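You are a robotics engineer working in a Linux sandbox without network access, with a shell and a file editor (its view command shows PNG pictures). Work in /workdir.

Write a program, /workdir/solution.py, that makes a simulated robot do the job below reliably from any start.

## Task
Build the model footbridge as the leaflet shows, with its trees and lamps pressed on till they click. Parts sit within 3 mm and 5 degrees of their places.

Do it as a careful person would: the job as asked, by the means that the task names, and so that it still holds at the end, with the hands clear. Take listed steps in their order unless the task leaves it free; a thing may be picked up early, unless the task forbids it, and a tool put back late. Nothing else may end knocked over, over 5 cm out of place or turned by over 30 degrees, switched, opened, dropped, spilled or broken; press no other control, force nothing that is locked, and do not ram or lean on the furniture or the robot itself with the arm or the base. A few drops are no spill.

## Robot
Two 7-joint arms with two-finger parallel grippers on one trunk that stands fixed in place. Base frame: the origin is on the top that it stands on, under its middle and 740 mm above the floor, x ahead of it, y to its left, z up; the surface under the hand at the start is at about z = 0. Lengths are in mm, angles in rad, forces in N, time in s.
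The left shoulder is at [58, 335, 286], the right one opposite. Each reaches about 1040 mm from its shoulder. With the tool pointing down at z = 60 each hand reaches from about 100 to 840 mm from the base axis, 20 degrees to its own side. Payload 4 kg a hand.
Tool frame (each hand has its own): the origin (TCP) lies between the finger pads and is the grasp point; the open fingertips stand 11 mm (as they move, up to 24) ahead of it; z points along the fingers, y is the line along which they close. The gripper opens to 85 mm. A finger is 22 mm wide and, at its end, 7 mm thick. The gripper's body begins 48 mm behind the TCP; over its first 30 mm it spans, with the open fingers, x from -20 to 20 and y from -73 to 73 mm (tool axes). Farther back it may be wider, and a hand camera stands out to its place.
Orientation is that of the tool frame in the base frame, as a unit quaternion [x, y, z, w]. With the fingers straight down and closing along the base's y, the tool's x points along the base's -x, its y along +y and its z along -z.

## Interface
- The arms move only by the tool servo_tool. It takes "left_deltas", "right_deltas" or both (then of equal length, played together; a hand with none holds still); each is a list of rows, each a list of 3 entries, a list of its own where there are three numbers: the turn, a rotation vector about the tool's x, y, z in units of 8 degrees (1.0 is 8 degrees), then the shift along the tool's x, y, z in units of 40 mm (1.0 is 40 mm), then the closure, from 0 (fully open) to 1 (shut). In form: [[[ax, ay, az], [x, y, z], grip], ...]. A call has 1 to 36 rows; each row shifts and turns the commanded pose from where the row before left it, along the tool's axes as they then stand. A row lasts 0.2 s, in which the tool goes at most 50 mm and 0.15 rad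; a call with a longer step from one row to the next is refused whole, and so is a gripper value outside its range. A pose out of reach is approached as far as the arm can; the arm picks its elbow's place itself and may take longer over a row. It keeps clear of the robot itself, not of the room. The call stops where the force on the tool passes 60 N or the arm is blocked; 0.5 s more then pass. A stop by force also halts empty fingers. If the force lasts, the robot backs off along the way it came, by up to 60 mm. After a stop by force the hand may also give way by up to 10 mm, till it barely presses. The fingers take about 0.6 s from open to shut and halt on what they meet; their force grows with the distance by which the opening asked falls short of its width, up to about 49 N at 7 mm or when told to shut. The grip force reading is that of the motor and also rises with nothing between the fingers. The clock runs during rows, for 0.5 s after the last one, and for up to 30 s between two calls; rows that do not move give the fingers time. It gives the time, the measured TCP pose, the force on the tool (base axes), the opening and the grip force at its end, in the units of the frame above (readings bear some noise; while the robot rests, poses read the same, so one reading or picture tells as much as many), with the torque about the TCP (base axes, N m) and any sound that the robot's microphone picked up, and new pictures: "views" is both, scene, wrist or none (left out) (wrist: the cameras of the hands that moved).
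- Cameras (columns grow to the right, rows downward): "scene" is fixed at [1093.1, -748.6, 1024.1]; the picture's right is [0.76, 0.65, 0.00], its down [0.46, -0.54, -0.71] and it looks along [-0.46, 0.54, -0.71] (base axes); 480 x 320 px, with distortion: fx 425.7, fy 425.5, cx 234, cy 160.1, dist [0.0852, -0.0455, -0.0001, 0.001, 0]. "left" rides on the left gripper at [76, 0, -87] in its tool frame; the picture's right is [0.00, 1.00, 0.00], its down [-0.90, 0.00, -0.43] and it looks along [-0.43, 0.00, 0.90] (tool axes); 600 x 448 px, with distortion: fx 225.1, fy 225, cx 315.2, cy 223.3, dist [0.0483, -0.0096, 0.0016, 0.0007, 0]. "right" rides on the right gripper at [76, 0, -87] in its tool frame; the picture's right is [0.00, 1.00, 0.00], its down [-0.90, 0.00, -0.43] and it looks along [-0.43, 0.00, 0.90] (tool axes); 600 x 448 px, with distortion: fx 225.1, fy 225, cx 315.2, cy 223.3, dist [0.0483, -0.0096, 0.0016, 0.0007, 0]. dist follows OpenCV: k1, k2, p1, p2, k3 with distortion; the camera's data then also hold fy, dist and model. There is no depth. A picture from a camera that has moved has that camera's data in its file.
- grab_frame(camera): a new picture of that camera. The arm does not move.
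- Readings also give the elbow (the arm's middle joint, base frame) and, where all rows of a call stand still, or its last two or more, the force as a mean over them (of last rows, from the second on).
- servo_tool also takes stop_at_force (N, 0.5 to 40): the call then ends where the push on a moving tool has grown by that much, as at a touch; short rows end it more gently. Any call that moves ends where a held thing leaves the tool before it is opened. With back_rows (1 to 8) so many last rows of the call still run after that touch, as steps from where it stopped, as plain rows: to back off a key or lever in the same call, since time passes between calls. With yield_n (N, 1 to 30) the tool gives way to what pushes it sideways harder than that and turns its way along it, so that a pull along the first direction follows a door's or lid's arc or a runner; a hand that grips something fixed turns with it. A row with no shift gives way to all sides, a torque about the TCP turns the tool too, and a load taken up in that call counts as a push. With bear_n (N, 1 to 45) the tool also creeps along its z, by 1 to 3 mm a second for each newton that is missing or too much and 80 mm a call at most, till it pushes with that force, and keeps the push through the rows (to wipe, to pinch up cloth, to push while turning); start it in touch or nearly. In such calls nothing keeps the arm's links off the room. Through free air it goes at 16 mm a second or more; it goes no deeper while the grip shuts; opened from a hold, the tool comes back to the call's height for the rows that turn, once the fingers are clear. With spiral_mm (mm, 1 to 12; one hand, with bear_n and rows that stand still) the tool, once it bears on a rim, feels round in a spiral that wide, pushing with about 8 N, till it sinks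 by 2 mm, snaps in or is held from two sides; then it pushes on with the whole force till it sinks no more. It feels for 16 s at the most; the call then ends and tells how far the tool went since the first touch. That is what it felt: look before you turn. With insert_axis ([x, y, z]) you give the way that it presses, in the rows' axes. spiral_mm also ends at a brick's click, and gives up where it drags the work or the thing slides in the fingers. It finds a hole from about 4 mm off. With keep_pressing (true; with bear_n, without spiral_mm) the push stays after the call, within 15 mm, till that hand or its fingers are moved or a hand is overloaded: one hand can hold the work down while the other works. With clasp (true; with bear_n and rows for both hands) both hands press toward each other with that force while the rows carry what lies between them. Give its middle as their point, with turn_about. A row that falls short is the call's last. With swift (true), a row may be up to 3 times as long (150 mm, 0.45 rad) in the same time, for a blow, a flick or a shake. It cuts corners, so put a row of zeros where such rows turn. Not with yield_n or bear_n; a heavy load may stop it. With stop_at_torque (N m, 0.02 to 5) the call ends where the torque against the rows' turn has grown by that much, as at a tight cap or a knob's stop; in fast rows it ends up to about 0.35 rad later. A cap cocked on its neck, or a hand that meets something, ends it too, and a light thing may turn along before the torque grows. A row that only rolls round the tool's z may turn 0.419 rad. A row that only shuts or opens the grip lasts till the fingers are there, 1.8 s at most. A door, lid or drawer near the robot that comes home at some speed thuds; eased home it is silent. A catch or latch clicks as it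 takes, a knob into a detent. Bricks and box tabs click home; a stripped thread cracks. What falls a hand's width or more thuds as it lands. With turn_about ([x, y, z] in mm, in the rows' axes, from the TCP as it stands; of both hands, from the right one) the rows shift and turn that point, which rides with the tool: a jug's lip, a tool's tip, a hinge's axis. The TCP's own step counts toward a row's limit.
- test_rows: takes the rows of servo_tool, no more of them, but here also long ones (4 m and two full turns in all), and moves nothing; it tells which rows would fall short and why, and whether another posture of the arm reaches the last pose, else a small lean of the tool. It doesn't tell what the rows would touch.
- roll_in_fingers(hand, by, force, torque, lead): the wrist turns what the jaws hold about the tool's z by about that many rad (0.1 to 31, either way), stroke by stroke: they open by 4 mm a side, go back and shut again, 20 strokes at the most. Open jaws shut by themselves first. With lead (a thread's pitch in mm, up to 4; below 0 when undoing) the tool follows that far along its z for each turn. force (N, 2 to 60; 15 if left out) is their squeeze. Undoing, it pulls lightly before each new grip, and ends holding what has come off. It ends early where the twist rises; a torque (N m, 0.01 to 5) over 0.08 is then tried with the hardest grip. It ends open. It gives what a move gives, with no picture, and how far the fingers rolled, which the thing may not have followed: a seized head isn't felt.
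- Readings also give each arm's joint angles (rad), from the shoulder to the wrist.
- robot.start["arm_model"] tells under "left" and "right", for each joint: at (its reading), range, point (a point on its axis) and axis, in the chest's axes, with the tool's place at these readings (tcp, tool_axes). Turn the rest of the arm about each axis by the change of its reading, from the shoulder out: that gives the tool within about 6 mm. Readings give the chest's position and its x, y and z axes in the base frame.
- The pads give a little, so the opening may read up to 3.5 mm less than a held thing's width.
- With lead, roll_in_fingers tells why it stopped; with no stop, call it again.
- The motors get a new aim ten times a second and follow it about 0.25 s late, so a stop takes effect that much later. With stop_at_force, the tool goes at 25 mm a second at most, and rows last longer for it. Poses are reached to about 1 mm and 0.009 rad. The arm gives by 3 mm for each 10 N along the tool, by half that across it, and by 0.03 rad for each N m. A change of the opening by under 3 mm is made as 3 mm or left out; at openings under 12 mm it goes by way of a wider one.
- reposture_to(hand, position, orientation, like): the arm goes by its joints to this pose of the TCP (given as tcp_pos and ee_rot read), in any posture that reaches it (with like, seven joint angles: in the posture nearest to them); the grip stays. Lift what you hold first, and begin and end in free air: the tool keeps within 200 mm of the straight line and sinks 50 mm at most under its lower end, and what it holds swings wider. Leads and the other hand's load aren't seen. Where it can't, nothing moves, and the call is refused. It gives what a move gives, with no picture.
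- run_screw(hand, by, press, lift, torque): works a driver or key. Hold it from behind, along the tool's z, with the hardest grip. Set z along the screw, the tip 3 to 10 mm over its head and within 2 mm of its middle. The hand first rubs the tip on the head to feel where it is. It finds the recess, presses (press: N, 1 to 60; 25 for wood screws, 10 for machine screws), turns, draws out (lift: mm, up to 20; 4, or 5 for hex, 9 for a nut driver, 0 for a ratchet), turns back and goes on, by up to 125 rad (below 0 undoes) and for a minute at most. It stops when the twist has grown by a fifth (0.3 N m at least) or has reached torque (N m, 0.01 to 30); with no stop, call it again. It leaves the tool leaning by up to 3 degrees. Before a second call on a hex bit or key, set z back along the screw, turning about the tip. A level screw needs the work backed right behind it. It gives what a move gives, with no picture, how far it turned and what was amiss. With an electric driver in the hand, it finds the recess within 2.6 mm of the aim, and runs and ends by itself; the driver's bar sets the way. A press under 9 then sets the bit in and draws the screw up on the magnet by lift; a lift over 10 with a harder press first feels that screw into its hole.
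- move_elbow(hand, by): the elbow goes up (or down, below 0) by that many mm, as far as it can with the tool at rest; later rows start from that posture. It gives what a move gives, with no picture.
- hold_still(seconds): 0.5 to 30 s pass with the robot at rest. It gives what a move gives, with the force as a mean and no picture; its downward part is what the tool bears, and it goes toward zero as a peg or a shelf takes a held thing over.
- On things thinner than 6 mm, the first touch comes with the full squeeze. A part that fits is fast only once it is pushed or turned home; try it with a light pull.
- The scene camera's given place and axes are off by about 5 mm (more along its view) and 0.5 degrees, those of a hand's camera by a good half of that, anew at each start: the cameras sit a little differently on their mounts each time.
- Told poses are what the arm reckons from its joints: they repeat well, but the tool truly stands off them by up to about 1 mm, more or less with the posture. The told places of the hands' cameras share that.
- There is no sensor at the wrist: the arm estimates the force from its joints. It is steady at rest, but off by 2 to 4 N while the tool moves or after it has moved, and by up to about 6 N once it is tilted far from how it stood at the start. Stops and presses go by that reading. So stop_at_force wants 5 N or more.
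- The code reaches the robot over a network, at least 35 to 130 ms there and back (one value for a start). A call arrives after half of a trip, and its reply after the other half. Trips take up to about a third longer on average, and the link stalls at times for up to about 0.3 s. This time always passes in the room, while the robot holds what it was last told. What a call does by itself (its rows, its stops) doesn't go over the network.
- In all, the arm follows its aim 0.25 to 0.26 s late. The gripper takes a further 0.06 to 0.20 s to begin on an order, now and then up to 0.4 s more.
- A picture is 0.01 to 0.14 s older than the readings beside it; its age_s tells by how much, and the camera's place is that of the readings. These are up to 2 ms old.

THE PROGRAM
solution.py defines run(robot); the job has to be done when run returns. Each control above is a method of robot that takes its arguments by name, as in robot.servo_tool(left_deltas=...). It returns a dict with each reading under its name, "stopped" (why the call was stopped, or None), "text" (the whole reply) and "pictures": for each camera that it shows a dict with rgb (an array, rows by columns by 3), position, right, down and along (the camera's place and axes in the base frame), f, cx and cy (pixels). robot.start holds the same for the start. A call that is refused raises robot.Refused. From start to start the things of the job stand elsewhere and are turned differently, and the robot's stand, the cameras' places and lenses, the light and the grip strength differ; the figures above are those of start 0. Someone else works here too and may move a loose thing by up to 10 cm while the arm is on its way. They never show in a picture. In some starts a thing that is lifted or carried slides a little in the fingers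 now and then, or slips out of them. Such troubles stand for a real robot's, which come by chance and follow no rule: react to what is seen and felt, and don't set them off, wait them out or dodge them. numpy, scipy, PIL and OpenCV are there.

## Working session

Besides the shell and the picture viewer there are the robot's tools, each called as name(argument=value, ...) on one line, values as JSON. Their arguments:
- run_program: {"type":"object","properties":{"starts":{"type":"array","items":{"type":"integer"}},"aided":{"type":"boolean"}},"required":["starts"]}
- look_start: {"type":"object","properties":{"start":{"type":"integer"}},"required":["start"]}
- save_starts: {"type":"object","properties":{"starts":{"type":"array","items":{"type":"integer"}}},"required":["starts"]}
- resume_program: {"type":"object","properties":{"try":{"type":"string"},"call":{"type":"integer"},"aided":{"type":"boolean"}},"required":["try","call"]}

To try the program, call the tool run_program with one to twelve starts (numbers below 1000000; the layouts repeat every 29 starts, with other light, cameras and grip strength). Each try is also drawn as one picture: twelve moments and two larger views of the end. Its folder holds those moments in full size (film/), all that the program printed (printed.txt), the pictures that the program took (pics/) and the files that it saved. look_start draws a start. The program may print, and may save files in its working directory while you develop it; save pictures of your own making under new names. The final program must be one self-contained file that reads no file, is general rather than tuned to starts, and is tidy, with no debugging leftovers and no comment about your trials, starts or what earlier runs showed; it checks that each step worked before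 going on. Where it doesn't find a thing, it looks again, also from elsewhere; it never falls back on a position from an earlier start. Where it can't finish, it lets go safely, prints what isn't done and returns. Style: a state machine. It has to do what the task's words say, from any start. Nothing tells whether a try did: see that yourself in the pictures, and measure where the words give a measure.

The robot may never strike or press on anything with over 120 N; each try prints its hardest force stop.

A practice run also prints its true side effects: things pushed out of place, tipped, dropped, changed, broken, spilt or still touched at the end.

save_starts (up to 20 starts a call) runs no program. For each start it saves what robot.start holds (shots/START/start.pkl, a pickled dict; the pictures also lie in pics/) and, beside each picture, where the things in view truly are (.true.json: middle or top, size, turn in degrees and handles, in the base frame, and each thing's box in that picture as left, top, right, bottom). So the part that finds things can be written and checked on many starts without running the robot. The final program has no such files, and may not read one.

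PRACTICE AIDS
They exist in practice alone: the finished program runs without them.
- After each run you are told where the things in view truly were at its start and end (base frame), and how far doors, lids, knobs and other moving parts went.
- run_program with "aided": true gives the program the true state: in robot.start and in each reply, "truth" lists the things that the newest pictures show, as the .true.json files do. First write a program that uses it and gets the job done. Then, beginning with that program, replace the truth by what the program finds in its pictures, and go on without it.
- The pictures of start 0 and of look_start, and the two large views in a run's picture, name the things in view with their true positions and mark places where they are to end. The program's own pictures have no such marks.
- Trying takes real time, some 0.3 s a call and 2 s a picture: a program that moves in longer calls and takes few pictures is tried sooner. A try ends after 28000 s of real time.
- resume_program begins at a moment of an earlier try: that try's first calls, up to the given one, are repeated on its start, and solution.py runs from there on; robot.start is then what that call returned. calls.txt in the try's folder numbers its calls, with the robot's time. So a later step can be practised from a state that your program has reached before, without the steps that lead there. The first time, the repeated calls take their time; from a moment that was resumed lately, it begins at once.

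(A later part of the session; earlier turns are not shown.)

View /workdir/runs/032_start252/film.png

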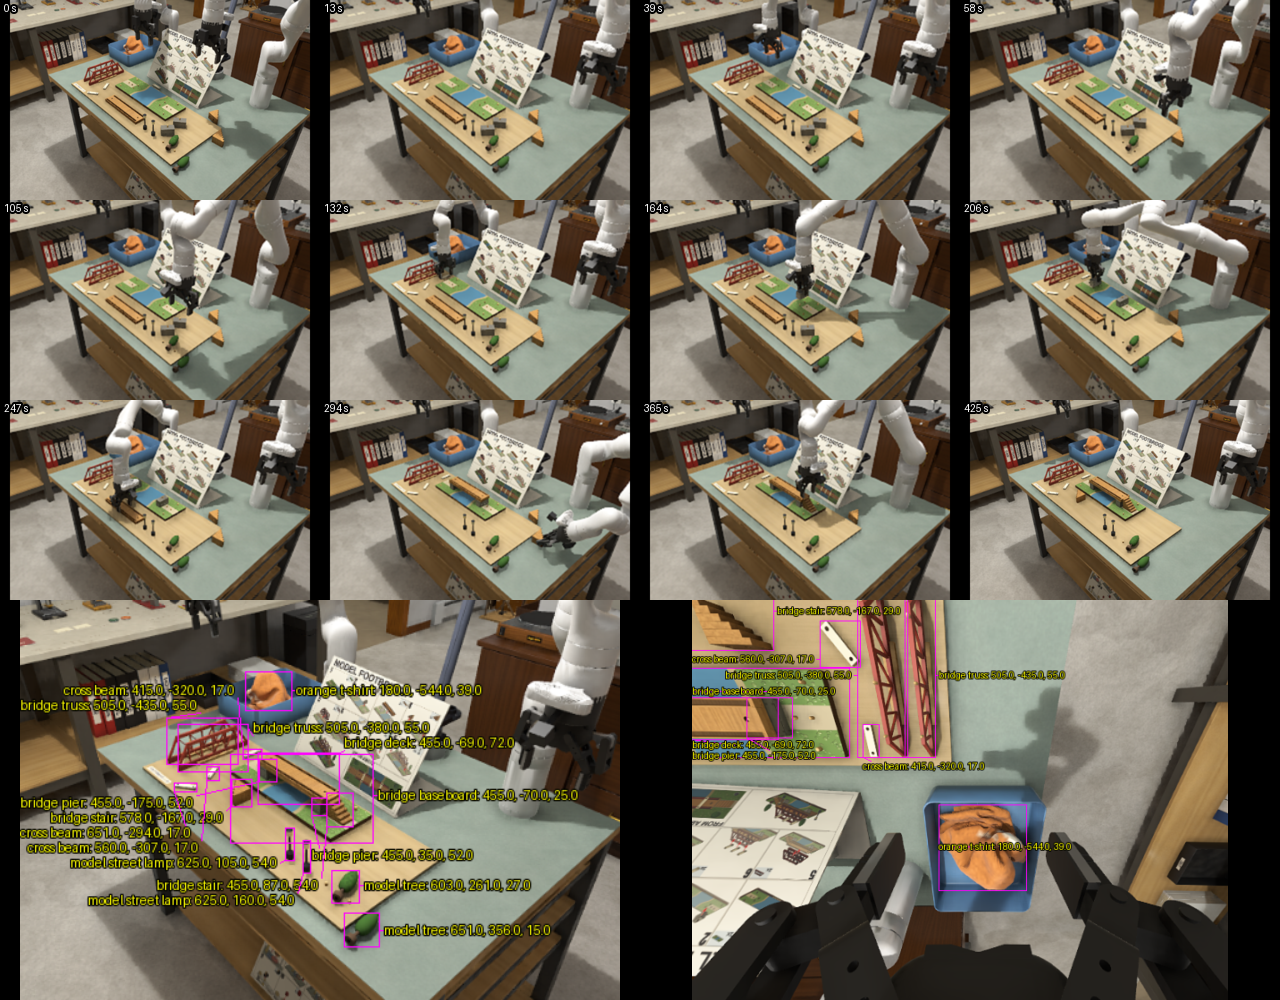

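View /workdir/runs/032_start260/film.png

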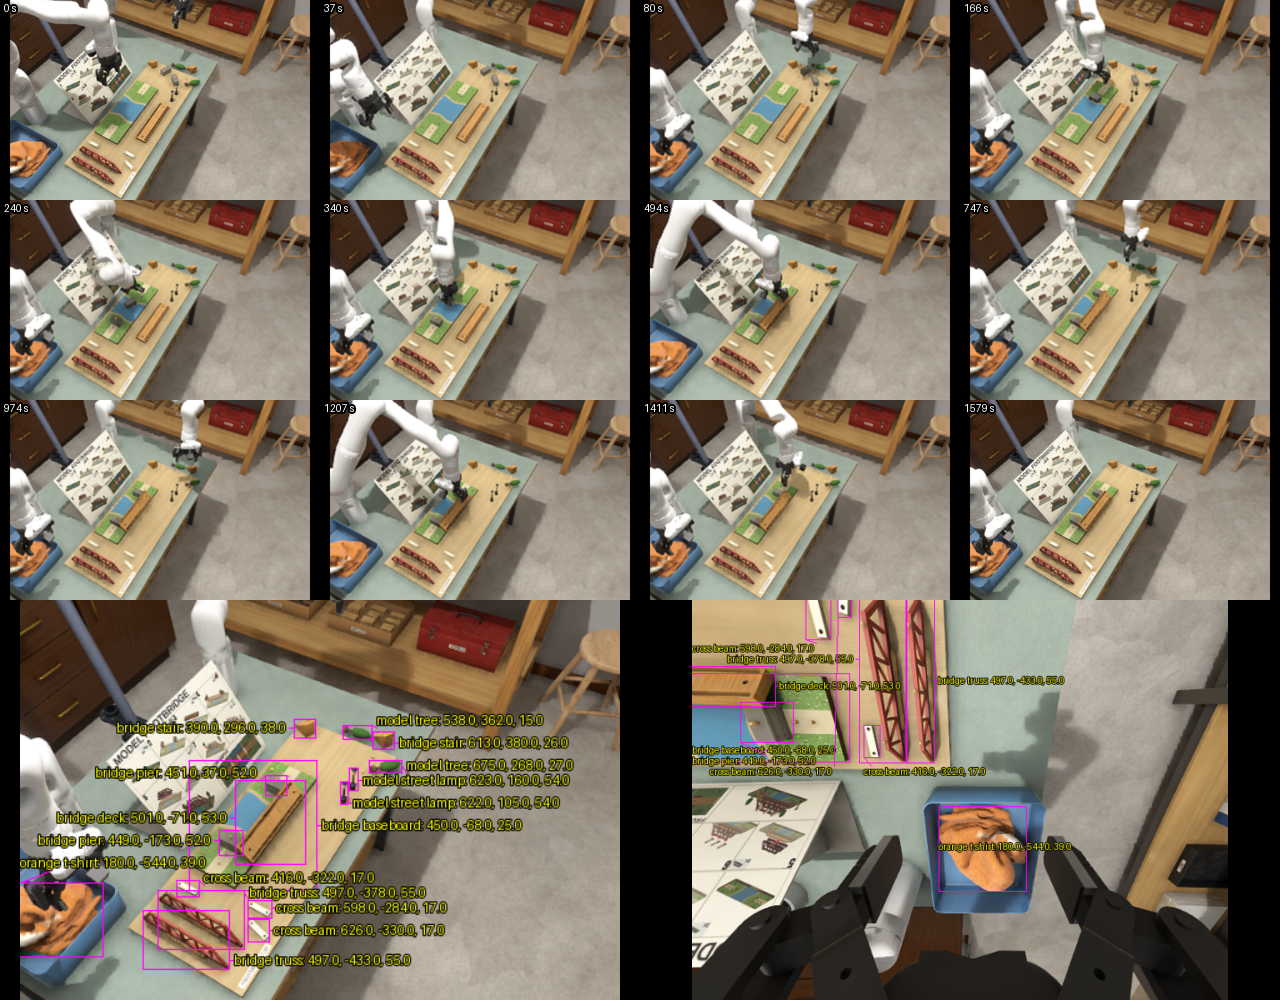

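```bash
cd /workdir && wc -l src/*.py && cat src/g_job.py
```

```text
   294 src/a_geom.py
   253 src/b_kit.py
   347 src/c_view.py
   490 src/d_find.py
   196 src/e_arm.py
   378 src/f_plan.py
   472 src/g_job.py
  2430 total


# ---------------------------------------------------------------- the job

# Stops of a hand's tour over its half of the bench: along the baseboard, away from the robot, height, camera side.
TOUR = ((40, 10, 120, 180), (330, -10, 175, 180), (430, 50, 175, -90), (310, 50, 175, -90), (200, 50, 175, -90),
        (60, 0, 120, -90), (70, 0, 120, 0), (150, -20, 175, 0), (340, 130, 175, 0))
MOST_SETBACKS, MOST_BUMPS, MOST_TOURS = 14, 4, 7


class State(Enum):
    LOCATE = auto()
    SURVEY = auto()
    STEADY = auto()
    CHOOSE = auto()
    FREE = auto()
    APPROACH = auto()
    GRASP = auto()
    CARRY = auto()
    ALIGN = auto()
    SEAT = auto()
    PRESS = auto()
    RELEASE = auto()
    CHECK = auto()
    SET_ASIDE = auto()
    SEARCH = auto()
    RESURVEY = auto()
    INSPECT = auto()
    TRUE_UP = auto()
    FINISH = auto()
    DONE = auto()


class Builder:
    """The state machine. Each state is a method that does its work and gives the next state."""

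    def __init__(self, robot):
        self.robot, self.world = robot, World()
        self.arms = [Arm(robot, hand) for hand in ("right", "left")]
        self.planner = Planner(self.world, self.arms)
        self.transfer = None
        self.setbacks = self.tours = self.inspections = 0

    def run(self):
        state = State.LOCATE
        while state is not State.DONE:
            try:
                state = getattr(self, state.name.lower())()
            except self.robot.Refused as refusal:
                print("A call was refused:", refusal)
                state = State.DONE if state is State.FINISH else State.FINISH
        undone = [place.kind.name for place in self.world.places if not place.is_done]
        print("Not in place: " + ", ".join(undone) if undone else "The footbridge is built.")

    # -------------------------------------------- helpers

    def setback(self, reason, state):
        """Goes on with a state after something has failed, unless too much has."""
        print("Setback:", reason)
        self.setbacks += 1
        return state if self.setbacks < MOST_SETBACKS and len(self.world.bumps) < MOST_BUMPS else State.FINISH

    def lost(self, reason):
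        self.world.forget(self.transfer.part)
        return self.setback(f"the {self.transfer.part.kind.name} {reason}", State.SEARCH)

    def has_slipped_out(self):
        job = self.transfer
        job.part.pose = job.arm.tool @ job.held
        if job.arm.width > max(job.grasp.width - 8, 2.5):
            return False
        job.arm.grip(job.release)
        self.world.note_fall(job.part.middle)
        return True

    def drive(self, arm, end, opening, transfer=None, any_posture=False):
        """Takes the first route to a pose that the robot expects to manage; tells whether the hand got there."""
        paths = self.planner.routes(arm, None if any_posture else arm.joints, arm.aim, end, transfer, 400)
        path = next(filter(arm.can_run, itertools.islice(paths, 30 if any_posture else 4)), None)
        arrived = bool(path) and arm.move(path, opening, rest=3)
        if path and arm.has_bumped:
            self.world.bumps.append(arm.tool[:3, 3])
        return arrived

    def park(self, arm):
        """Brings an empty hand home; only high over everything is its arm set right by the joints."""
        if apart(arm.tool, arm.home)[0] > 20 and not self.drive(arm, arm.home, OPEN):
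            if not self.drive(arm, arm.home, OPEN, any_posture=True):
                self.drive(arm, at_height(arm.aim, 300), OPEN, any_posture=True)
        if arm.tool[2, 3] > 290 and np.abs(arm.joints - arm.home_joints).max() > 0.35:
            arm.take_home_posture()
        return apart(arm.tool, arm.home)[0] <= 20

    def travel(self, arm, end, opening=None, transfer=None):
        """Brings a hand to a pose over everything that is in the way, with the other hand parked."""
        if not all(self.park(other) for other in self.arms if other is not arm):
            return False
        if self.drive(arm, end, opening, transfer):
            return True
        if arm.has_bumped:
            return False
        if transfer is None and self.park(arm) and self.drive(arm, end, opening):
            return True
        return self.planner.patience == BOLD and self.drive(arm, end, opening, transfer, any_posture=True)

    def withdraw(self):
        """Opens the fingers round the part, and takes the hand back the way it came."""
        job = self.transfer
        job.arm.grip(job.release)
        job.arm.steer(job.arm.aim @ shift(0, 0, -job.grasp.standoff), step=12)

    def try_again(self, reason):
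        """Lifts a part that didn't go home; after three tries it is gripped anew."""
        job = self.transfer
        job.tries += 1
        job.arm.steer(shift(0, 0, max(job.depth + 14 - job.offset(self.world)[1], 8)) @ job.arm.aim, step=4)
        return self.setback(f"the {job.part.kind.name} {reason}", State.ALIGN if job.tries < 3 else State.SET_ASIDE)

    def nearest_arms(self, point):
        return sorted(self.arms, key=lambda arm: np.linalg.norm(arm.chain.shoulder - point))

    def look_at(self, arm, point, side, distance):
        """A list of the view of a point, which is empty if the hand can't get there."""
        pose = self.planner.viewpoint(arm, point, side, distance)
        return [arm.view()] if pose is not None and self.travel(arm, pose, OPEN) else []

    def pinch(self, point, width, way):
        """Closes a hand across the baseboard with its fingertips at a point, draws that along a vector and lets go.

        Gives a list of the view from there afterward, which is empty if no hand can get there.
        """
        world, hand = self.world, gripper_shape(width + 16, True)
        for arm, side in itertools.product(self.nearest_arms(carry(world.baseboard, point)), (0, 180)):
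            over = tool_pose(point + (fingertip(width) + 30) * Z, side)
            if (gap(hand, shift(0, 0, -30) @ world.baseboard @ over, world.things(), 3) > 2
                    and self.travel(arm, world.baseboard @ over, width + 16) and world.track_baseboard([arm.view()])):
                arm.steer(world.baseboard @ over)
                if not arm.feel(-30 * Z, 7, 4):
                    arm.grip(width - 3)
                    start = arm.tool
                    arm.feel(way, 12, 3)
                    arm.grip(width + 16)
                    world.move_baseboard(shift((arm.tool - start)[:3, 3]) @ world.baseboard)
                arm.steer(shift(0, 0, 90) @ arm.aim)
                return [arm.view()]
        return []

    def drag(self, arm, tool, way):
        """Presses the shut fingers on a low part and draws it along a vector; tells whether they met it."""
        if not self.travel(arm, shift(0, 0, 20) @ tool, 0):
            arm.grip(OPEN)
            return False
        has_met = arm.feel(-34 * Z, 6, 2)
        if has_met:
            arm.bear(8, sweep(arm.aim, shift(way) @ arm.aim, step=3))
        arm.steer(shift(0, 0, 40) @ arm.aim)
        arm.grip(OPEN)
        return has_met

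    def tour(self, arm):
        """Views of an arm's half of the bench; each further tour stops at other points."""
        bench, stray = facing_robot(self.world.baseboard), min(self.tours, 3) * np.array([25, 25, 0, 20])
        stops = TOUR + self.world.random.uniform(-1, 1, np.shape(TOUR)) * stray
        return [view for along, away, distance, side in stops
                for view in self.look_at(arm, carry(bench, (along * arm.side, -away, 0)),
                                         heading(-bench[:3, 1]) + side * arm.side, distance)]

    # -------------------------------------------- states that look

    def locate(self):
        """Finds the baseboard roughly, from where the hands stand and with the fixed camera."""
        scene = self.robot.grab_frame(camera="scene")["pictures"]["scene"]
        views = [arm.view() for arm in self.arms] + [View(scene, Mount(scene))]
        self.world.baseboard = find_flat(BASEBOARD, views, self.world.random, GROUND - 14)
        for arm in self.arms[::-1]:
            arm.take_home_posture()
        return State.SURVEY if self.world.baseboard is not None else self.setback("no baseboard in sight", State.LOCATE)

    def survey(self):
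        """Each hand tours its half of the bench; its views set its camera right and show where the things are."""
        world, views = self.world, []
        for arm in self.arms:
            seen = self.tour(arm)
            if len(seen) < 4 or not world.calibrate(seen):
                self.tours += 1
                return self.setback("the baseboard isn't where it seemed", State.LOCATE)
            views += seen
        self.tours += 1
        if not world.find_bench(views):
            return self.setback("the bench wasn't made out", State.SURVEY)
        self.planner.fence_in()
        world.find_missing(views)
        return State.STEADY if world.has_all_parts else State.RESURVEY

    def search(self):
        """Looks from all sides at the points where parts were lost."""
        world, views = self.world, []
        while world.traces:
            point = world.traces.pop()
            arm = self.nearest_arms(point)[0]
            views += [view for side in (180, 90, 0, -90) for view in self.look_at(arm, point, side, 150)]
        world.review(views)
        world.find_missing(views)
        return State.CHOOSE if world.has_all_parts else State.RESURVEY

    def resurvey(self):
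        """Tours the whole bench again; if a part is still missing, all but the model is made out anew."""
        world = self.world
        if self.tours >= MOST_TOURS:
            return State.FINISH
        views = [view for arm in self.arms for view in self.tour(arm)]
        self.tours += 1
        if not (world.track_baseboard(views) or world.refind_baseboard(views)):
            return self.setback("the baseboard is lost", State.RESURVEY)
        world.review(views)
        world.find_missing(views)
        if not world.has_all_parts and world.find_bench(views):
            self.planner.fence_in()
            world.find_afresh(views)
        world.traces.clear()
        return State.STEADY

    def inspect(self):
        """Looks the finished model over; a part that has left its place is put back."""
        world, views = self.world, []
        self.inspections += 1
        for end in (1, -1):
            point = carry(world.baseboard, (125 * end, 0, 60))
            arm, outward = self.nearest_arms(point)[0], heading(end * world.baseboard[:3, 0])
            views += [view for side in (-90, 0, 90) for view in self.look_at(arm, point, outward + side, 110)]
        if not (world.track_baseboard(views) or world.refind_baseboard(views)):
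            return self.setback("the baseboard is lost", State.RESURVEY)
        views = world.anchored(views)
        if world.sway(views) > 2 and self.inspections < 3:
            return State.TRUE_UP
        for part in world.built()[::-1]:
            support = world.refit(part, views, 2, 1.5)
            if support is None or part.place.has_clicked or any(place.part for place in world.borne_by(part.place)):
                continue
            if support < 0.25:
                world.forget(part)
            elif not world.sits_in(part, part.place):
                world.take_out(part)
        return State.CHOOSE if world.open_places() and self.inspections < 4 else State.FINISH

    # -------------------------------------------- states that set the model right

    def steady(self):
        """Draws a baseboard that hangs over the project board's rim back onto it, by the pegs of a pier."""
        world = self.world
        for end in (1, -1):
            way = world.way_onto_board()
            views = self.pinch((105 * end, 0, 2.5), 40, way) if way is not None else []
            if views and not (world.track_baseboard(views, (10, 6, 4, 3, 2, 2)) or world.refind_baseboard(views)):
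                return self.setback("the baseboard is lost", State.RESURVEY)
        return State.CHOOSE

    def true_up(self):
        """Stands leaning trusses upright, by closing the fingers on the middle cross beam where it belongs."""
        self.pinch((0, 0, 118), 58, 0 * Z)
        return State.INSPECT

    # -------------------------------------------- states that move a part

    def choose(self):
        """Plans the next move for the leaflet's first step that isn't finished."""
        world, places = self.world, self.world.open_places()
        if world.traces:
            return State.SEARCH
        if not places:
            return State.INSPECT
        self.transfer = self.planner.next_transfer(places, QUICK) or self.planner.next_transfer(places, PATIENT)
        if self.transfer is None and all(self.park(arm) for arm in self.arms):
            self.transfer = self.planner.next_transfer(places, BOLD)
        return State.APPROACH if self.transfer else State.FREE

    def free(self):
        """Parts that can't be taken are looked for anew; every other time, a neighbour goes aside or one is dragged."""
        world, planner, kind = self.world, self.planner, self.world.open_places()[0].kind
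        parts, planner.patience = world.loose(kind), PATIENT
        if self.setbacks % 2:
            self.transfer = next(filter(None, map(planner.making_way, parts)), None)
            if self.transfer:
                return self.setback(f"the {kind.name} is hemmed in", State.APPROACH)
            for plan in filter(None, map(planner.dragging, parts)):
                if self.drag(*plan):
                    break
        for part in parts:
            world.forget(part)
        return self.setback(f"no {kind.name} is to be had", State.SEARCH if parts else State.RESURVEY)

    def approach(self):
        """Brings the open hand before the part, and measures it from there."""
        world, job = self.world, self.transfer
        arm, part = job.arm, job.part
        over = shift(0, 0, 30) @ job.before()
        if not self.travel(arm, over, max(job.opening, 60)):
            self.planner.shun(arm, part.pose @ inverse(job.held))
            return self.setback(f"the {part.kind.name} wasn't reached", State.CHOOSE)
        if not arm.steer(job.before(), step=5, stop_at_force=9):
            arm.steer(over)
            self.planner.shun(arm, part.pose @ inverse(job.held))
            return self.lost("has something in its way")
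        views, screens = [arm.view()], world.screens(part)
        starts = [shift(aside * arm.tool[:3, 1]) @ part.pose for aside in (0, -2, 2)]
        fits = [settle(part.kind, views, start, [TABLE_TOP, BOARD_TOP, GROUND, DECK_TOP], screens) for start in starts]
        pose = best_borne_out(views, part.kind.shape, fits, screens)
        if edge_support(views, part.kind.shape, pose, screens)[0] < 0.38:
            return self.lost("isn't where it was")
        distance, angle = part.kind.mismatch(pose, part.pose)
        part.pose = pose
        world.review(views, part)
        if world.traces or distance > 5 or angle > 8:
            return self.setback("things have moved", State.CHOOSE)
        return State.GRASP

    def grasp(self):
        """Moves in on the part, grips it, looks how it sits, and lifts it."""
        job = self.transfer
        arm, part, shape, screens = job.arm, job.part, job.part.kind.shape, self.world.screens(job.part)
        tool, job.origin = part.pose @ inverse(job.held), part.pose
        arm.steer(job.before(), job.opening)
        if arm.feel((tool - arm.aim)[:3, 3], 8, 4) and apart(arm.tool, tool)[0] > 2.5:
            arm.steer(job.before(), step=12)
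            self.planner.shun(arm, tool)
            return self.lost("was not free to be taken")
        arm.move([], job.grasp.width + 3.5, rest=1)
        arm.grip(0)
        view = arm.view()
        job.held = fit_hold(view, shape, inverse(arm.tool) @ part.pose, screens)
        if abs(arm.width - job.grasp.width) > 4.5 or hold_support(view, shape, job.held, screens) < 0.3:
            self.withdraw()
            self.planner.shun(arm, tool)
            return self.lost("was missed")
        job.marks = Marks(view, shape, job.held, screens)
        arm.move(sweep(arm.aim, shift(0, 0, 21) @ arm.aim, step=5))
        return self.lost("slipped out") if self.has_slipped_out() else State.CARRY

    def carry(self):
        """Takes the part to a point over its goal; the last of the way down is felt, in case the part hangs low."""
        job = self.transfer
        passes_deck = job.place and job.part.kind is STAIR
        arrived = self.travel(job.arm, job.hover(self.world, 72 if passes_deck else 36), transfer=job)
        if arrived:
            job.arm.steer(job.hover(self.world), step=5, stop_at_force=9)
        if self.has_slipped_out():
            return self.lost("slipped out")
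        if not arrived:
            self.planner.shun(job.arm, job.hover(self.world, -job.depth))
            return self.setback("the way was blocked", State.SET_ASIDE)
        return State.ALIGN

    def align(self):
        """Measures the held part and its place in one picture, and brings the one over the other."""
        world, job = self.world, self.transfer
        if self.has_slipped_out():
            return self.lost("slipped out")
        arm, part, view, screens = job.arm, job.part, job.arm.view(), world.screens(job.part)
        held, has_slid = job.marks.follow(view, job.held, screens, world.random)
        if held is None or hold_support(view, part.kind.shape, held, screens) < 0.3:
            return self.setback(f"the {part.kind.name} can't be made out", State.SET_ASIDE if job.place else State.SEAT)
        job.held = held
        if job.place and not world.track_baseboard([view]):
            arm.steer(shift(0, 0, 90) @ arm.aim)
            part.pose = arm.tool @ job.held
            found = world.refind_baseboard([arm.view()])
            return self.setback("the baseboard has moved", State.CARRY if found else State.SET_ASIDE)
        for holder in dict(job.place.holds if job.place else ()):
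            world.refit(holder.part, [view], (0.4, 0.02, 0.2), (0.1, 0.4, 0.05))
        if has_slid:
            grasp = Grasp(part.kind, held, job.grasp.width, 0, True)
            fits = self.planner.visit(arm, part, job.goal(world), grasp, RELEASES)
            return self.setback(f"the {part.kind.name} slid in the fingers", State.CARRY if fits else State.SET_ASIDE)
        low = job.hover(world, 3)
        level = at_height(low, arm.aim[2, 3])
        arm.move(sweep(arm.aim, level, step=5) + sweep(level, low, step=5), rest=2, stop_at_force=9)
        return State.SEAT

    def seat(self):
        """Lowers the part till it bears; on a rim it is lifted and tried again, then with a feel for the hole."""
        world, job = self.world, self.transfer
        arm, rim = job.arm, job.depth - 3.5
        arm.sounds = ""
        arm.feel(-(job.offset(world)[1] + 9) * Z, 7, 1.5)
        if self.has_slipped_out():
            return self.lost("slipped out")
        if not job.place:
            return State.RELEASE
        if job.offset(world)[1] > rim and job.tries > 0:
            arm.bear(10, spiral_mm=2 + job.tries)
        height = job.offset(world)[1]
        if job.place.needs_click and (height < 3.3 or arm.heard_click):
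            return State.PRESS
        if not job.place.needs_click and height < rim:
            if height > 1.8:
                arm.feel(-(height + 8) * Z, 18, 1.0)
            if job.offset(world)[1] < 1.8 or job.tries > 0:
                return State.RELEASE
        return self.try_again("stood on a rim")

    def press(self):
        """Presses a tree or a lamp on, harder each time, till it clicks or gives way in the fingers."""
        job = self.transfer
        arm, start = job.arm, job.arm.tool
        for force in (20, 30, 40, 45):
            if arm.heard_click or apart(arm.tool, start)[0] > 4:
                break
            if force < 45:
                arm.feel(-(4 + 0.45 * force) * Z, force, 1.0)
            else:
                arm.bear(force)
        job.place.has_clicked = arm.heard_click
        return State.RELEASE if job.place.has_clicked else self.try_again("didn't click")

    def release(self):
        """Lets the part go, and opens the fingers out of the camera's way."""
        job = self.transfer
        job.part.pose = job.arm.tool @ job.held
        self.withdraw()
        job.arm.grip(max(job.release, 60))
        return State.CHECK

    def check(self):
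        """Looks whether the part stays where it was let go; one that is to carry others is measured from two sides."""
        world, job = self.world, self.transfer
        arm, part, place, views = job.arm, job.part, job.place, [job.arm.view()]
        if place and not world.track_baseboard(views):
            world.refind_baseboard(views)
        part.pose = job.goal(world)
        if place and world.borne_by(place):
            side = attitude(arm.tool)[1]
            for swing in sorted((-90, 90), key=lambda swing: abs(arm.joints[6] - np.radians(swing))):
                if len(views) < 2:
                    views += world.anchored(self.look_at(arm, part.middle, side + swing, 90))
            for holder in dict(place.holds):
                world.refit(holder.part, views, (0.4, 0.1, 0.3), (0.6, 0.5, 0.2))
        support = world.refit(part, views, (2, 1, 2), (1.5, 1.5, 0.7)) or 0
        if not (place and place.has_clicked):
            if support < 0.35:
                return self.lost("didn't stay")
            if place and not world.sits_in(part, place):
                return self.setback(f"the {part.kind.name} isn't home", State.CHOOSE)
        if place:
            world.build_in(part, place)
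            self.setbacks = 0
        return State.CHOOSE

    def set_aside(self):
        """Puts the held part down, so that it can be gripped anew."""
        job = self.transfer
        job.part.pose = job.arm.tool @ job.held
        aside = self.planner.putting_down(job)
        if aside:
            self.transfer = aside
            return State.CARRY
        job.arm.feel(-400 * Z, 7, 4)
        job.place, job.end = None, job.arm.tool @ job.held
        return State.RELEASE

    def finish(self):
        """Sets down what a hand still holds, and takes both hands away."""
        job = self.transfer
        if job and job.arm.opening == 0:
            job.arm.feel(-400 * Z, 7, 4)
            self.withdraw()
        for arm in self.arms:
            self.park(arm)
        return State.DONE


def run(robot):
    Builder(robot).run()
```

```bash
cd /workdir && cat src/f_plan.py
```

```text
# ---------------------------------------------------------------- planning

BITES = ((11, 0), (6, 8), (3, 25))
SPREADS, RELEASES = ((9, 0), (5, 10), (3, 30)), ((4, 0), (2.5, 15))
MOST_LEAN = 62
SAG = 14  # Room left under a carried part, in case it slides down in the fingers.
QUICK, PATIENT, BOLD = 1, 4, 10
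# No hand turns a stair far enough from lying on its steps; set on an edge so, it tips onto its foot or its back.
TEETERS = [aligning(up, Z) for up in ((0.55, 0, 0.84), (-0.94, 0, -0.34))]


def lean(tool):
    return angle_between(tool[:3, 2], -Z)


class Grasp:
    """A way to hold a part: its pose in the tool frame and the width between the pads."""

    def __init__(self, kind, held, width, cost, seats):
        self.held, self.width, self.cost, self.seats = held, width, cost, seats
        self.standoff = fingertip(width) - carry(held, kind.shape.corners)[:, 2].min() + 18


def grasps(kind, pose):
    """The ways to pinch a part at this pose that don't lean the tool too far, the cheapest first."""
    found = []
    twins, signs = (kind.twins, (1,)) if kind.is_round else (kind.twins[:1], (1, -1))
    for pinch in kind.pinches:
        for degrees, twin, sign, (bite, shallow) in itertools.product(pinch.angles, twins, signs, BITES):
            along, across = -turn(pinch.axis, degrees)[:3, 2], sign * pinch.axis
            tool = twin @ frame(np.stack([np.cross(across, along), across, along], 1),
                                pinch.point + (bite - fingertip(pinch.width)) * along)
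            leaning = lean(pose @ tool)
            if leaning < MOST_LEAN:
                cost = pinch.cost + shallow + leaning ** 2 / 100
                found.append(Grasp(kind, inverse(tool), pinch.width, cost, degrees in pinch.seating))
    return sorted(found, key=lambda grasp: grasp.cost)


def squared(kind, pose, across):
    """The same pose told the plainest way: a beam or truss right side up, a round part with its y level."""
    if kind is BEAM and pose[2, 2] < -0.5:
        return pose @ shift(2 * kind.shape.middle) @ turn(Y, 180)
    if not kind.is_round:
        return pose @ turn(Z, 180) if kind is TRUSS and pose[2, 1] < -0.5 else pose
    axis = pose[:3, 2]
    level = unit(np.cross(axis, Z) if abs(axis[2]) < 0.95 else across - (across @ axis) * axis)
    return frame(np.stack([np.cross(level, axis), level, axis], 1), pose[:3, 3])


class Transfer:
    """A planned move of one part: into a place of the model, or without one to a spot on the bench."""

    def __init__(self, part, arm, grasp, spreads, cost, place, end):
        self.part, self.arm, self.grasp, self.cost, self.place, self.end = part, arm, grasp, cost, place, end
        self.opening, self.release = (min(grasp.width + 2 * spread, OPEN) for spread in spreads)
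        self.held, self.origin, self.marks, self.tries = grasp.held, part.pose, None, 0
        self.depth = place.depth if place else 0

    def goal(self, world):
        """Where the part is to end; with a place, end only tells which way round."""
        return world.target(self.place) @ self.end if self.place else self.end

    def before(self):
        """The tool's pose from which the open hand moves in on the part."""
        return self.part.pose @ inverse(self.held) @ shift(0, 0, -self.grasp.standoff)

    def hover(self, world, height=14):
        """The tool's pose that holds the part so high over the tips of its pegs."""
        return shift(0, 0, self.depth + height) @ self.goal(world) @ inverse(self.held)

    def offset(self, world):
        """How far the held part is beside its goal, and how high over it."""
        middle = self.part.kind.shape.middle
        x, y, z = carry(self.arm.tool @ self.held, middle) - carry(self.goal(world), middle)
        return np.hypot(x, y), z


class Planner:
    """Chooses grasps, spots and routes that keep the hands and their loads clear of everything else.

    Its patience tells how many routes it tries. When it is BOLD, the robot judges what the arms can reach.
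    """

    def __init__(self, world, arms):
        self.world, self.arms = world, arms
        self.failures, self.patience = [], QUICK

    def fence_in(self):
        """Keeps each arm's links off the leaflet's upper edge, the robot's post and the other arm at its home."""
        for arm, other in itertools.permutations(self.arms):
            lines = ((carry(self.world.leaflet, np.linspace(*LEAFLET_RIDGE, 24)), 0),
                     (np.outer(range(0, 900, 30), Z), 20), (other.chain.links(other.home_joints), 55))
            arm.chain.fence = np.array([[*point, radius] for points, radius in lines for point in points])

    def shun(self, arm, tool):
        """Makes a pose that has failed dearer."""
        self.failures.append((arm, tool))

    def hand_room(self, part, pose, grasp, spreads):
        """The best spread of the fingers for a grasp of the part at a pose, with its cost; None if there's no room."""
        tool, floors, things = pose @ inverse(grasp.held), self.world.floors(), self.world.things(part)
        shut = gripper_shape(grasp.width, True)
        if gap(shut, tool, floors, 2) < 1.2 or gap(shut, tool, things, 3) < 2:
            return None
        options = []
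        for spread, cost in spreads:
            shape = gripper_shape(min(grasp.width + 2 * spread, 85), True)
            ways = [tool @ shift(0, 0, -back) for back in np.linspace(0, grasp.standoff, 4)]
            room = min(gap(shape, way, things, 8) for way in ways)
            if room > 2 and all(gap(shape, way, floors + [(part.kind.shape, pose)], 2) > 1.2 for way in ways):
                options.append((cost + 4 * (8 - room), spread))
                if room > 6:
                    break
        return min(options, default=None)

    def shaft_cost(self, part, pose, grasp):
        """The cost of what a loaded hand would brush on the upright way to or from a pose."""
        things, hand = self.world.things(part), gripper_shape(grasp.width, True)
        lifts = [shift(0, 0, rise) @ pose for rise in (14, 28, 45, 70, 100)]
        brushed = max(overlap(part.kind.shape, lift, things) for lift in lifts)
        return 10 * brushed + 10 * (3 - min(gap(hand, lift @ inverse(grasp.held), things, 3) for lift in lifts))

    def visit(self, arm, part, pose, grasp, spreads):
        """What it costs an arm to hold the part at a pose: cost, finger spread and wrist angle; or None."""
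        tool = pose @ inverse(grasp.held)
        joints = arm.posture_at(tool)
        room = (joints is not None or self.patience == BOLD) and self.hand_room(part, pose, grasp, spreads)
        if not room:
            return None
        ways_out = at_height(shift(0, 0, 30) @ tool, 150), tool @ shift(0, 0, -grasp.standoff)
        if joints is not None and all(arm.chain.follows(joints, sweep(tool, far)) for far in ways_out):
            strain, wrist = 20 * max(0.8 - joints[3], 0), joints[6]
        elif self.patience == BOLD:
            strain, wrist = 30, 0
        else:
            return None
        shunned = sum(other is arm and np.less(apart(tool, failed), (10, 12)).all() for other, failed in self.failures)
        return room[0] + self.shaft_cost(part, pose, grasp) + strain + 25 * shunned, room[1], wrist

    def cheapest(self, offers, leads_on=None):
        """The best transfer among offers of (least cost, part, arm, grasp, place, end), or None.

        leads_on is asked with the part at the end, and tells whether the job can go on from there.
        """
        queue = sorted((offer[0], number, []) for number, offer in enumerate(offers))
        pickups, dead_ends, blocked = {}, set(), []
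        while queue and len(dead_ends) < 20:
            cost, number, visits = heapq.heappop(queue)
            part, arm, grasp, place, end = offers[number][1:]
            if id(end) in dead_ends or blocked.count(arm) > 3 * self.patience or not pickups.get((arm, grasp), True):
                continue
            if len(visits) < 2:
                if (arm, grasp) not in pickups:
                    pickups[arm, grasp] = self.visit(arm, part, part.pose, grasp, SPREADS)
                visit = pickups[arm, grasp]
                if visits:
                    visit = self.visit(arm, part, self.world.target(place) @ end if place else end, grasp, RELEASES)
                if visit:
                    wrist_turn = sum(abs(visit[2] - other[2]) for other in visits)
                    heapq.heappush(queue, (cost + visit[0] + wrist_turn - 1, number, visits + [visit]))
                continue
            transfer = Transfer(part, arm, grasp, [visit[1] for visit in visits], cost, place, end)
            actual, part.pose = part.pose, end
            goes_on = leads_on is None or leads_on()
            part.pose = actual
            if not goes_on:
                dead_ends.add(id(end))
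                continue
            fetch = self.way_to_part(transfer)
            if not fetch:
                pickups[arm, grasp] = None
            elif self.way_to_goal(transfer, fetch):
                return transfer
            blocked.append(arm)
        return None

    def way_to_part(self, transfer):
        """A route from the arm's home to its grasp, or None."""
        arm, tool = transfer.arm, transfer.part.pose @ inverse(transfer.held)
        if self.patience < BOLD:
            return next(self.routes(arm, arm.home_joints, arm.home, transfer.before(), None, 25 * self.patience), None)
        paths = itertools.islice(self.routes(arm, None, arm.home, transfer.before(), None, 100), 4)
        return next(filter(arm.can_run, (path + [tool] for path in paths)), None)

    def way_to_goal(self, transfer, fetch):
        """A route for the held part from where it lies to its goal, or None."""
        arm, tool, end = transfer.arm, transfer.part.pose @ inverse(transfer.held), transfer.hover(self.world)
        if self.patience < BOLD:
            return next(self.routes(arm, arm.posture_at(tool), tool, end, transfer, 25 * self.patience), None)
        paths = itertools.islice(self.routes(arm, None, tool, end, transfer, 100), 4)
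        return next((path for path in paths if arm.can_run(fetch + path)), None)

    def arms_for(self, *points):
        """The arms that may reach all the points, each with a cost that grows with the stretch."""
        stretches = [(arm, max(np.linalg.norm((point - arm.chain.shoulder)[:2]) for point in points))
                     for arm in self.arms]
        return [(arm, stretch / 50) for arm, stretch in stretches if stretch < 860]

    def seating(self, part, places):
        """The best transfer of a part straight into one of the places."""
        ways = [(grasp.cost + 2 * lean(inverse(grasp.held)) + 6 * (part.kind is STAIR and grasp.held[0, 0] > 0), grasp)
                for grasp in grasps(part.kind, part.pose) if grasp.seats]
        return self.cheapest([(cost + stretch, part, arm, grasp, place, twin) for place in places
                              for arm, stretch in self.arms_for(part.middle, self.world.target(place)[:3, 3])
                              for cost, grasp in ways for twin in part.kind.twins])

    def spots(self, part, toward):
        """Roomy points on the project board or the baseboard, near the way from a part toward a point."""
        world, reach = self.world, min(part.kind.shape.radius, 32)
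        grids = [(world.board, 400, 160, 0), (world.baseboard, 70, 70, 150)]
        spots = [(np.linalg.norm(point - part.middle) / 2 + np.linalg.norm(point - toward) + cost, point)
                 for pose, long, wide, cost in grids
                 for point in carry(pose, [(x, y, 0) for x in np.arange(reach + 15 - long, long - reach - 10, 15)
                                           for y in np.arange(reach + 15 - wide, wide - reach - 10, 15)])]
        room, obstacles, chosen = Shape().lathe([(reach + 18, 3), (reach + 18, 90)]).finish(), world.obstacles(part), []
        for cost, point in sorted(spots, key=lambda spot: spot[0]):
            is_new = all(np.linalg.norm(point - other) > 55 for _, other in chosen)
            if is_new and gap(room, shift(point), obstacles, 2) > 1:
                chosen.append((cost / 10, point))
                if len(chosen) == 6:
                    break
        return chosen

    def staging(self, part, toward, rests, leads_on=None):
        """The best transfer of a part to a free spot, where it comes to lie in one of the given ways; a truss, flat."""
        kind, offers = part.kind, []
        spots, ways, obstacles = self.spots(part, toward), grasps(kind, part.pose), self.world.obstacles(part)
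        for rest in kind.rests[1:] if kind is TRUSS else rests:
            rest = shift(-carry(rest, kind.shape.middle) * [1, 1, 0] - kind.lowest(rest) * Z) @ rest
            leans = [(grasp, lean(rest @ inverse(grasp.held))) for grasp in ways]
            for (far, point), degrees in itertools.product(spots, range(0, 360, 30)):
                end = shift(point) @ turn(Z, degrees + heading(self.world.baseboard[:3, 0])) @ rest
                if kind.shape.radius < 60 or gap(kind.shape, shift(0, 0, 5) @ end, obstacles, 5) > 4:
                    offers += [(far + stretch + grasp.cost + leaning ** 2 / 100, part, arm, grasp, None, end)
                               for arm, stretch in self.arms_for(part.middle, point)
                               for grasp, leaning in leans if leaning < MOST_LEAN]
        return self.cheapest(offers, leads_on)

    def first_move(self, part, places, stagings):
        """The first transfer of a way that brings a part into one of the places by so many stagings."""
        if stagings == 0:
            return self.seating(part, places)
        rests = part.kind.rests if stagings > 1 or part.kind is BEAM else part.kind.rests[:1]
        teeters = TEETERS if part.kind is STAIR and part.pose[2, 2] < -0.4 else []
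        return self.staging(part, self.world.target(places[0])[:3, 3], rests + teeters,
                            lambda: self.first_move(part, places, stagings - 1))

    def can_take(self, part):
        return any(self.visit(arm, part, part.pose, grasp, SPREADS)
                   for grasp in grasps(part.kind, part.pose) for arm, _ in self.arms_for(part.middle))

    def rescue(self, part):
        """A transfer of a part that the growing bridge would hem in, or None."""
        later = Planner(self.world.foreseen(part.kind), self.arms)
        if later.can_take(part):
            return None
        return self.staging(part, part.middle, part.kind.rests, lambda: later.can_take(part))

    def next_transfer(self, places, patience):
        """A part goes straight in if it can; else it is stood up or brought nearer first."""
        world, self.patience = self.world, patience
        for part in world.loose():
            part.pose = squared(part.kind, part.pose, world.baseboard[:3, 1])
        parts = world.loose(places[0].kind)
        urgent = next(filter(None, (self.rescue(part) for part in world.loose() if part not in parts)), None)
        if urgent:
            return urgent
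        for stagings in range(3):
            transfers = list(filter(None, (self.first_move(part, places, stagings) for part in parts)))
            if transfers:
                return min(transfers, key=lambda transfer: transfer.cost)
        return None

    def making_way(self, part):
        """A transfer that takes the nearest neighbour away from a part that its neighbours hem in, or None."""
        rooms = {other: gap(other.kind.shape, other.pose, [(part.kind.shape, part.pose)], 80)
                 for other in self.world.loose() if other is not part}
        near, cleared = [other for other in sorted(rooms, key=rooms.get) if rooms[other] < 80], copy.copy(self.world)
        cleared.parts = [other for other in cleared.parts if other not in near]
        if not Planner(cleared, self.arms).can_take(part):
            return None
        aways = {other: other.middle + 130 * unit((other.middle - part.middle) * [1, 1, 0]) for other in near}
        asides = (self.staging(other, aways[other], other.kind.rests) for other in near)
        return next(filter(None, asides), None)

    def dragging(self, part):
        """An arm, the pose of its shut hand on a lying part, and a shift across that frees the part; or None.

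        A round part rolls under the fingers. The deck is drawn by a slot, into which they reach with one edge.
        """
        world, shape, pose, hand = self.world, part.kind.shape, part.pose, gripper_shape(0, True)
        column = part.middle + np.outer(np.arange(20, -20, -0.5), Z)
        top = column[np.argmax(shape.distance(carry(inverse(pose), column)) < 0)]
        for length, sign in itertools.product((25, 16, 50, 90, 10), (1, -1)):
            ahead = unit(sign * pose[:3, 1] * [1, 1, 0])
            moved = Part(part.kind, shift(length * ahead) @ pose)
            steps, after = [shift(share * length * ahead) for share in (0.3, 0.65, 1)], copy.copy(world)
            after.parts = [moved if other is part else other for other in world.parts]
            if (not world.is_on_table(moved.middle) or not Planner(after, self.arms).can_take(moved)
                    or any(overlap(shape, step @ pose, world.obstacles(part)) > 1.5 for step in steps)):
                continue
            hooks = [np.eye(4)]
            if part.kind is DECK:
                hooks = [shift(slot * ahead) @ turn(np.cross(Z, ahead), degrees) @ shift(-11 * np.sign(degrees) * ahead)
                         for degrees in (25, 15, -35) for slot in (SLOT_SIDE, -SLOT_SIDE)]
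            for hook, (arm, _), side in itertools.product(hooks, self.arms_for(top, moved.middle), (180, 0)):
                tool = shift(top) @ hook @ tool_pose(fingertip(0) * Z, heading(ahead) + side)
                if all(gap(hand, step @ tool, world.things(part), 4) > 3 and arm.posture_at(step @ tool) is not None
                       for step in [np.eye(4), *steps]):
                    return arm, tool, (length + 2) * ahead
        return None

    def putting_down(self, transfer):
        """The transfer of a held part to a free spot where it can stand, else back to where it came from; or None."""
        part, arm, shape = transfer.part, transfer.arm, transfer.part.kind.shape
        grasp = Grasp(part.kind, transfer.held, transfer.grasp.width, 0, False)
        upright = frame(transfer.goal(self.world)[:3, :3])
        upright = shift(-carry(upright, shape.middle) * [1, 1, 0] - part.kind.lowest(upright) * Z) @ upright
        spots = [] if part.kind is TRUSS else self.spots(part, part.middle)
        ends = (shift(point) @ turn(Z, degrees) @ upright
                for degrees in (0, 45, -45, 90, -90, 180) for _, point in spots)
        free = (end for end in ends
                if gap(shape, end, self.world.things(part), 5) > 4 and self.visit(arm, part, end, grasp, RELEASES))
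        for end in itertools.chain(free, [transfer.origin]):
            aside = copy.copy(transfer)
            aside.place, aside.end, aside.depth = None, end, 10
            if any(self.routes(arm, arm.joints, arm.aim, aside.hover(self.world), aside, 25)):
                return aside
        return None

    def way_out(self, arm, pose):
        """Corners drawn by chance that lead from a pose: up, and on toward the arm's easy reach, more upright."""
        random, (tilt, side) = self.world.random, attitude(pose)
        easy = arm.home[:3, 3] * [1, random.uniform(0, 1), 1] + random.normal(0, 70, 3)
        place = [*(pose[:2, 3] + random.random() * (easy - pose[:3, 3])[:2]), random.uniform(200, 380)]
        return [pose, shift(0, 0, 20 + 200 * random.random() ** 3) @ pose,
                twist([*(tilt * random.random() ** 2), *place]) @ tool_pose((0, 0, 0), side + random.normal(0, 20))]

    def routes(self, arm, joints, start, end, transfer, detours):
        """Paths that keep the hand and a transfer's part clear: the lowest arches, then some detours.

        With joints, only those that the arm can follow from that posture are given.
        """
        others = [(other.body[0], other.home) for other in self.arms if other is not arm]
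        bumps = [(COLUMN, shift(point)) for point in self.world.bumps]
        obstacles = self.world.obstacles(*([transfer.part] if transfer else [])) + others + bumps
        bodies = [(gripper_shape(transfer.grasp.width if transfer else 85, True), np.eye(4), np.eye(4))]
        bodies += [(transfer.part.kind.shape, transfer.held, shift(0, 0, -SAG))] if transfer else []
        hang = max(pose[2, 3] - carry(pose @ offset, shape.corners)[:, 2].min()
                   for pose in (start, end) for shape, offset, _ in bodies)

        def through(corners, long_way):
            legs = [sweep(a, b, long_way and i == len(corners) // 2 - 1)
                    for i, (a, b) in enumerate(zip(corners, corners[1:]))]
            aloft = (pose for leg in [corners[1:2]] + legs[1:-1] for pose in leg)
            if all(gap(shape, sag @ pose @ offset, obstacles, 16) > 15
                   for pose in aloft for shape, offset, sag in bodies):
                return sum(legs, [])
            return None

        arches = (next(filter(None, (through([start, at_height(start, height), at_height(end, height), end], long_way)
                                     for height in np.arange(hang + (75 if transfer else 125), 420, 15))), None)
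                  for long_way in (False, True))
        drawn = (through(self.way_out(arm, start) + self.way_out(arm, end)[::-1], i % 3 == 2) for i in range(detours))
        return (path for path in itertools.chain(arches, drawn)
                if path and (joints is None or arm.chain.follows(joints, path)))

    def viewpoint(self, arm, point, side, distance):
        """A pose from which the hand's camera, turned to a side, sees a point; None if the arm has none."""
        across = np.cross(unit((point - arm.chain.shoulder) * [1, 1, 0]), Z)
        for farther, leaning in itertools.product((0, 45, 90), (0, 15, 30, -20, -35)):
            pose = shift(point) @ turn(across, leaning) @ tool_pose((distance + farther) * Z, side)
            if gap(arm.body[0], pose, self.world.obstacles(), 25) > 20 and arm.posture_at(pose) is not None:
                return pose
        return None
```

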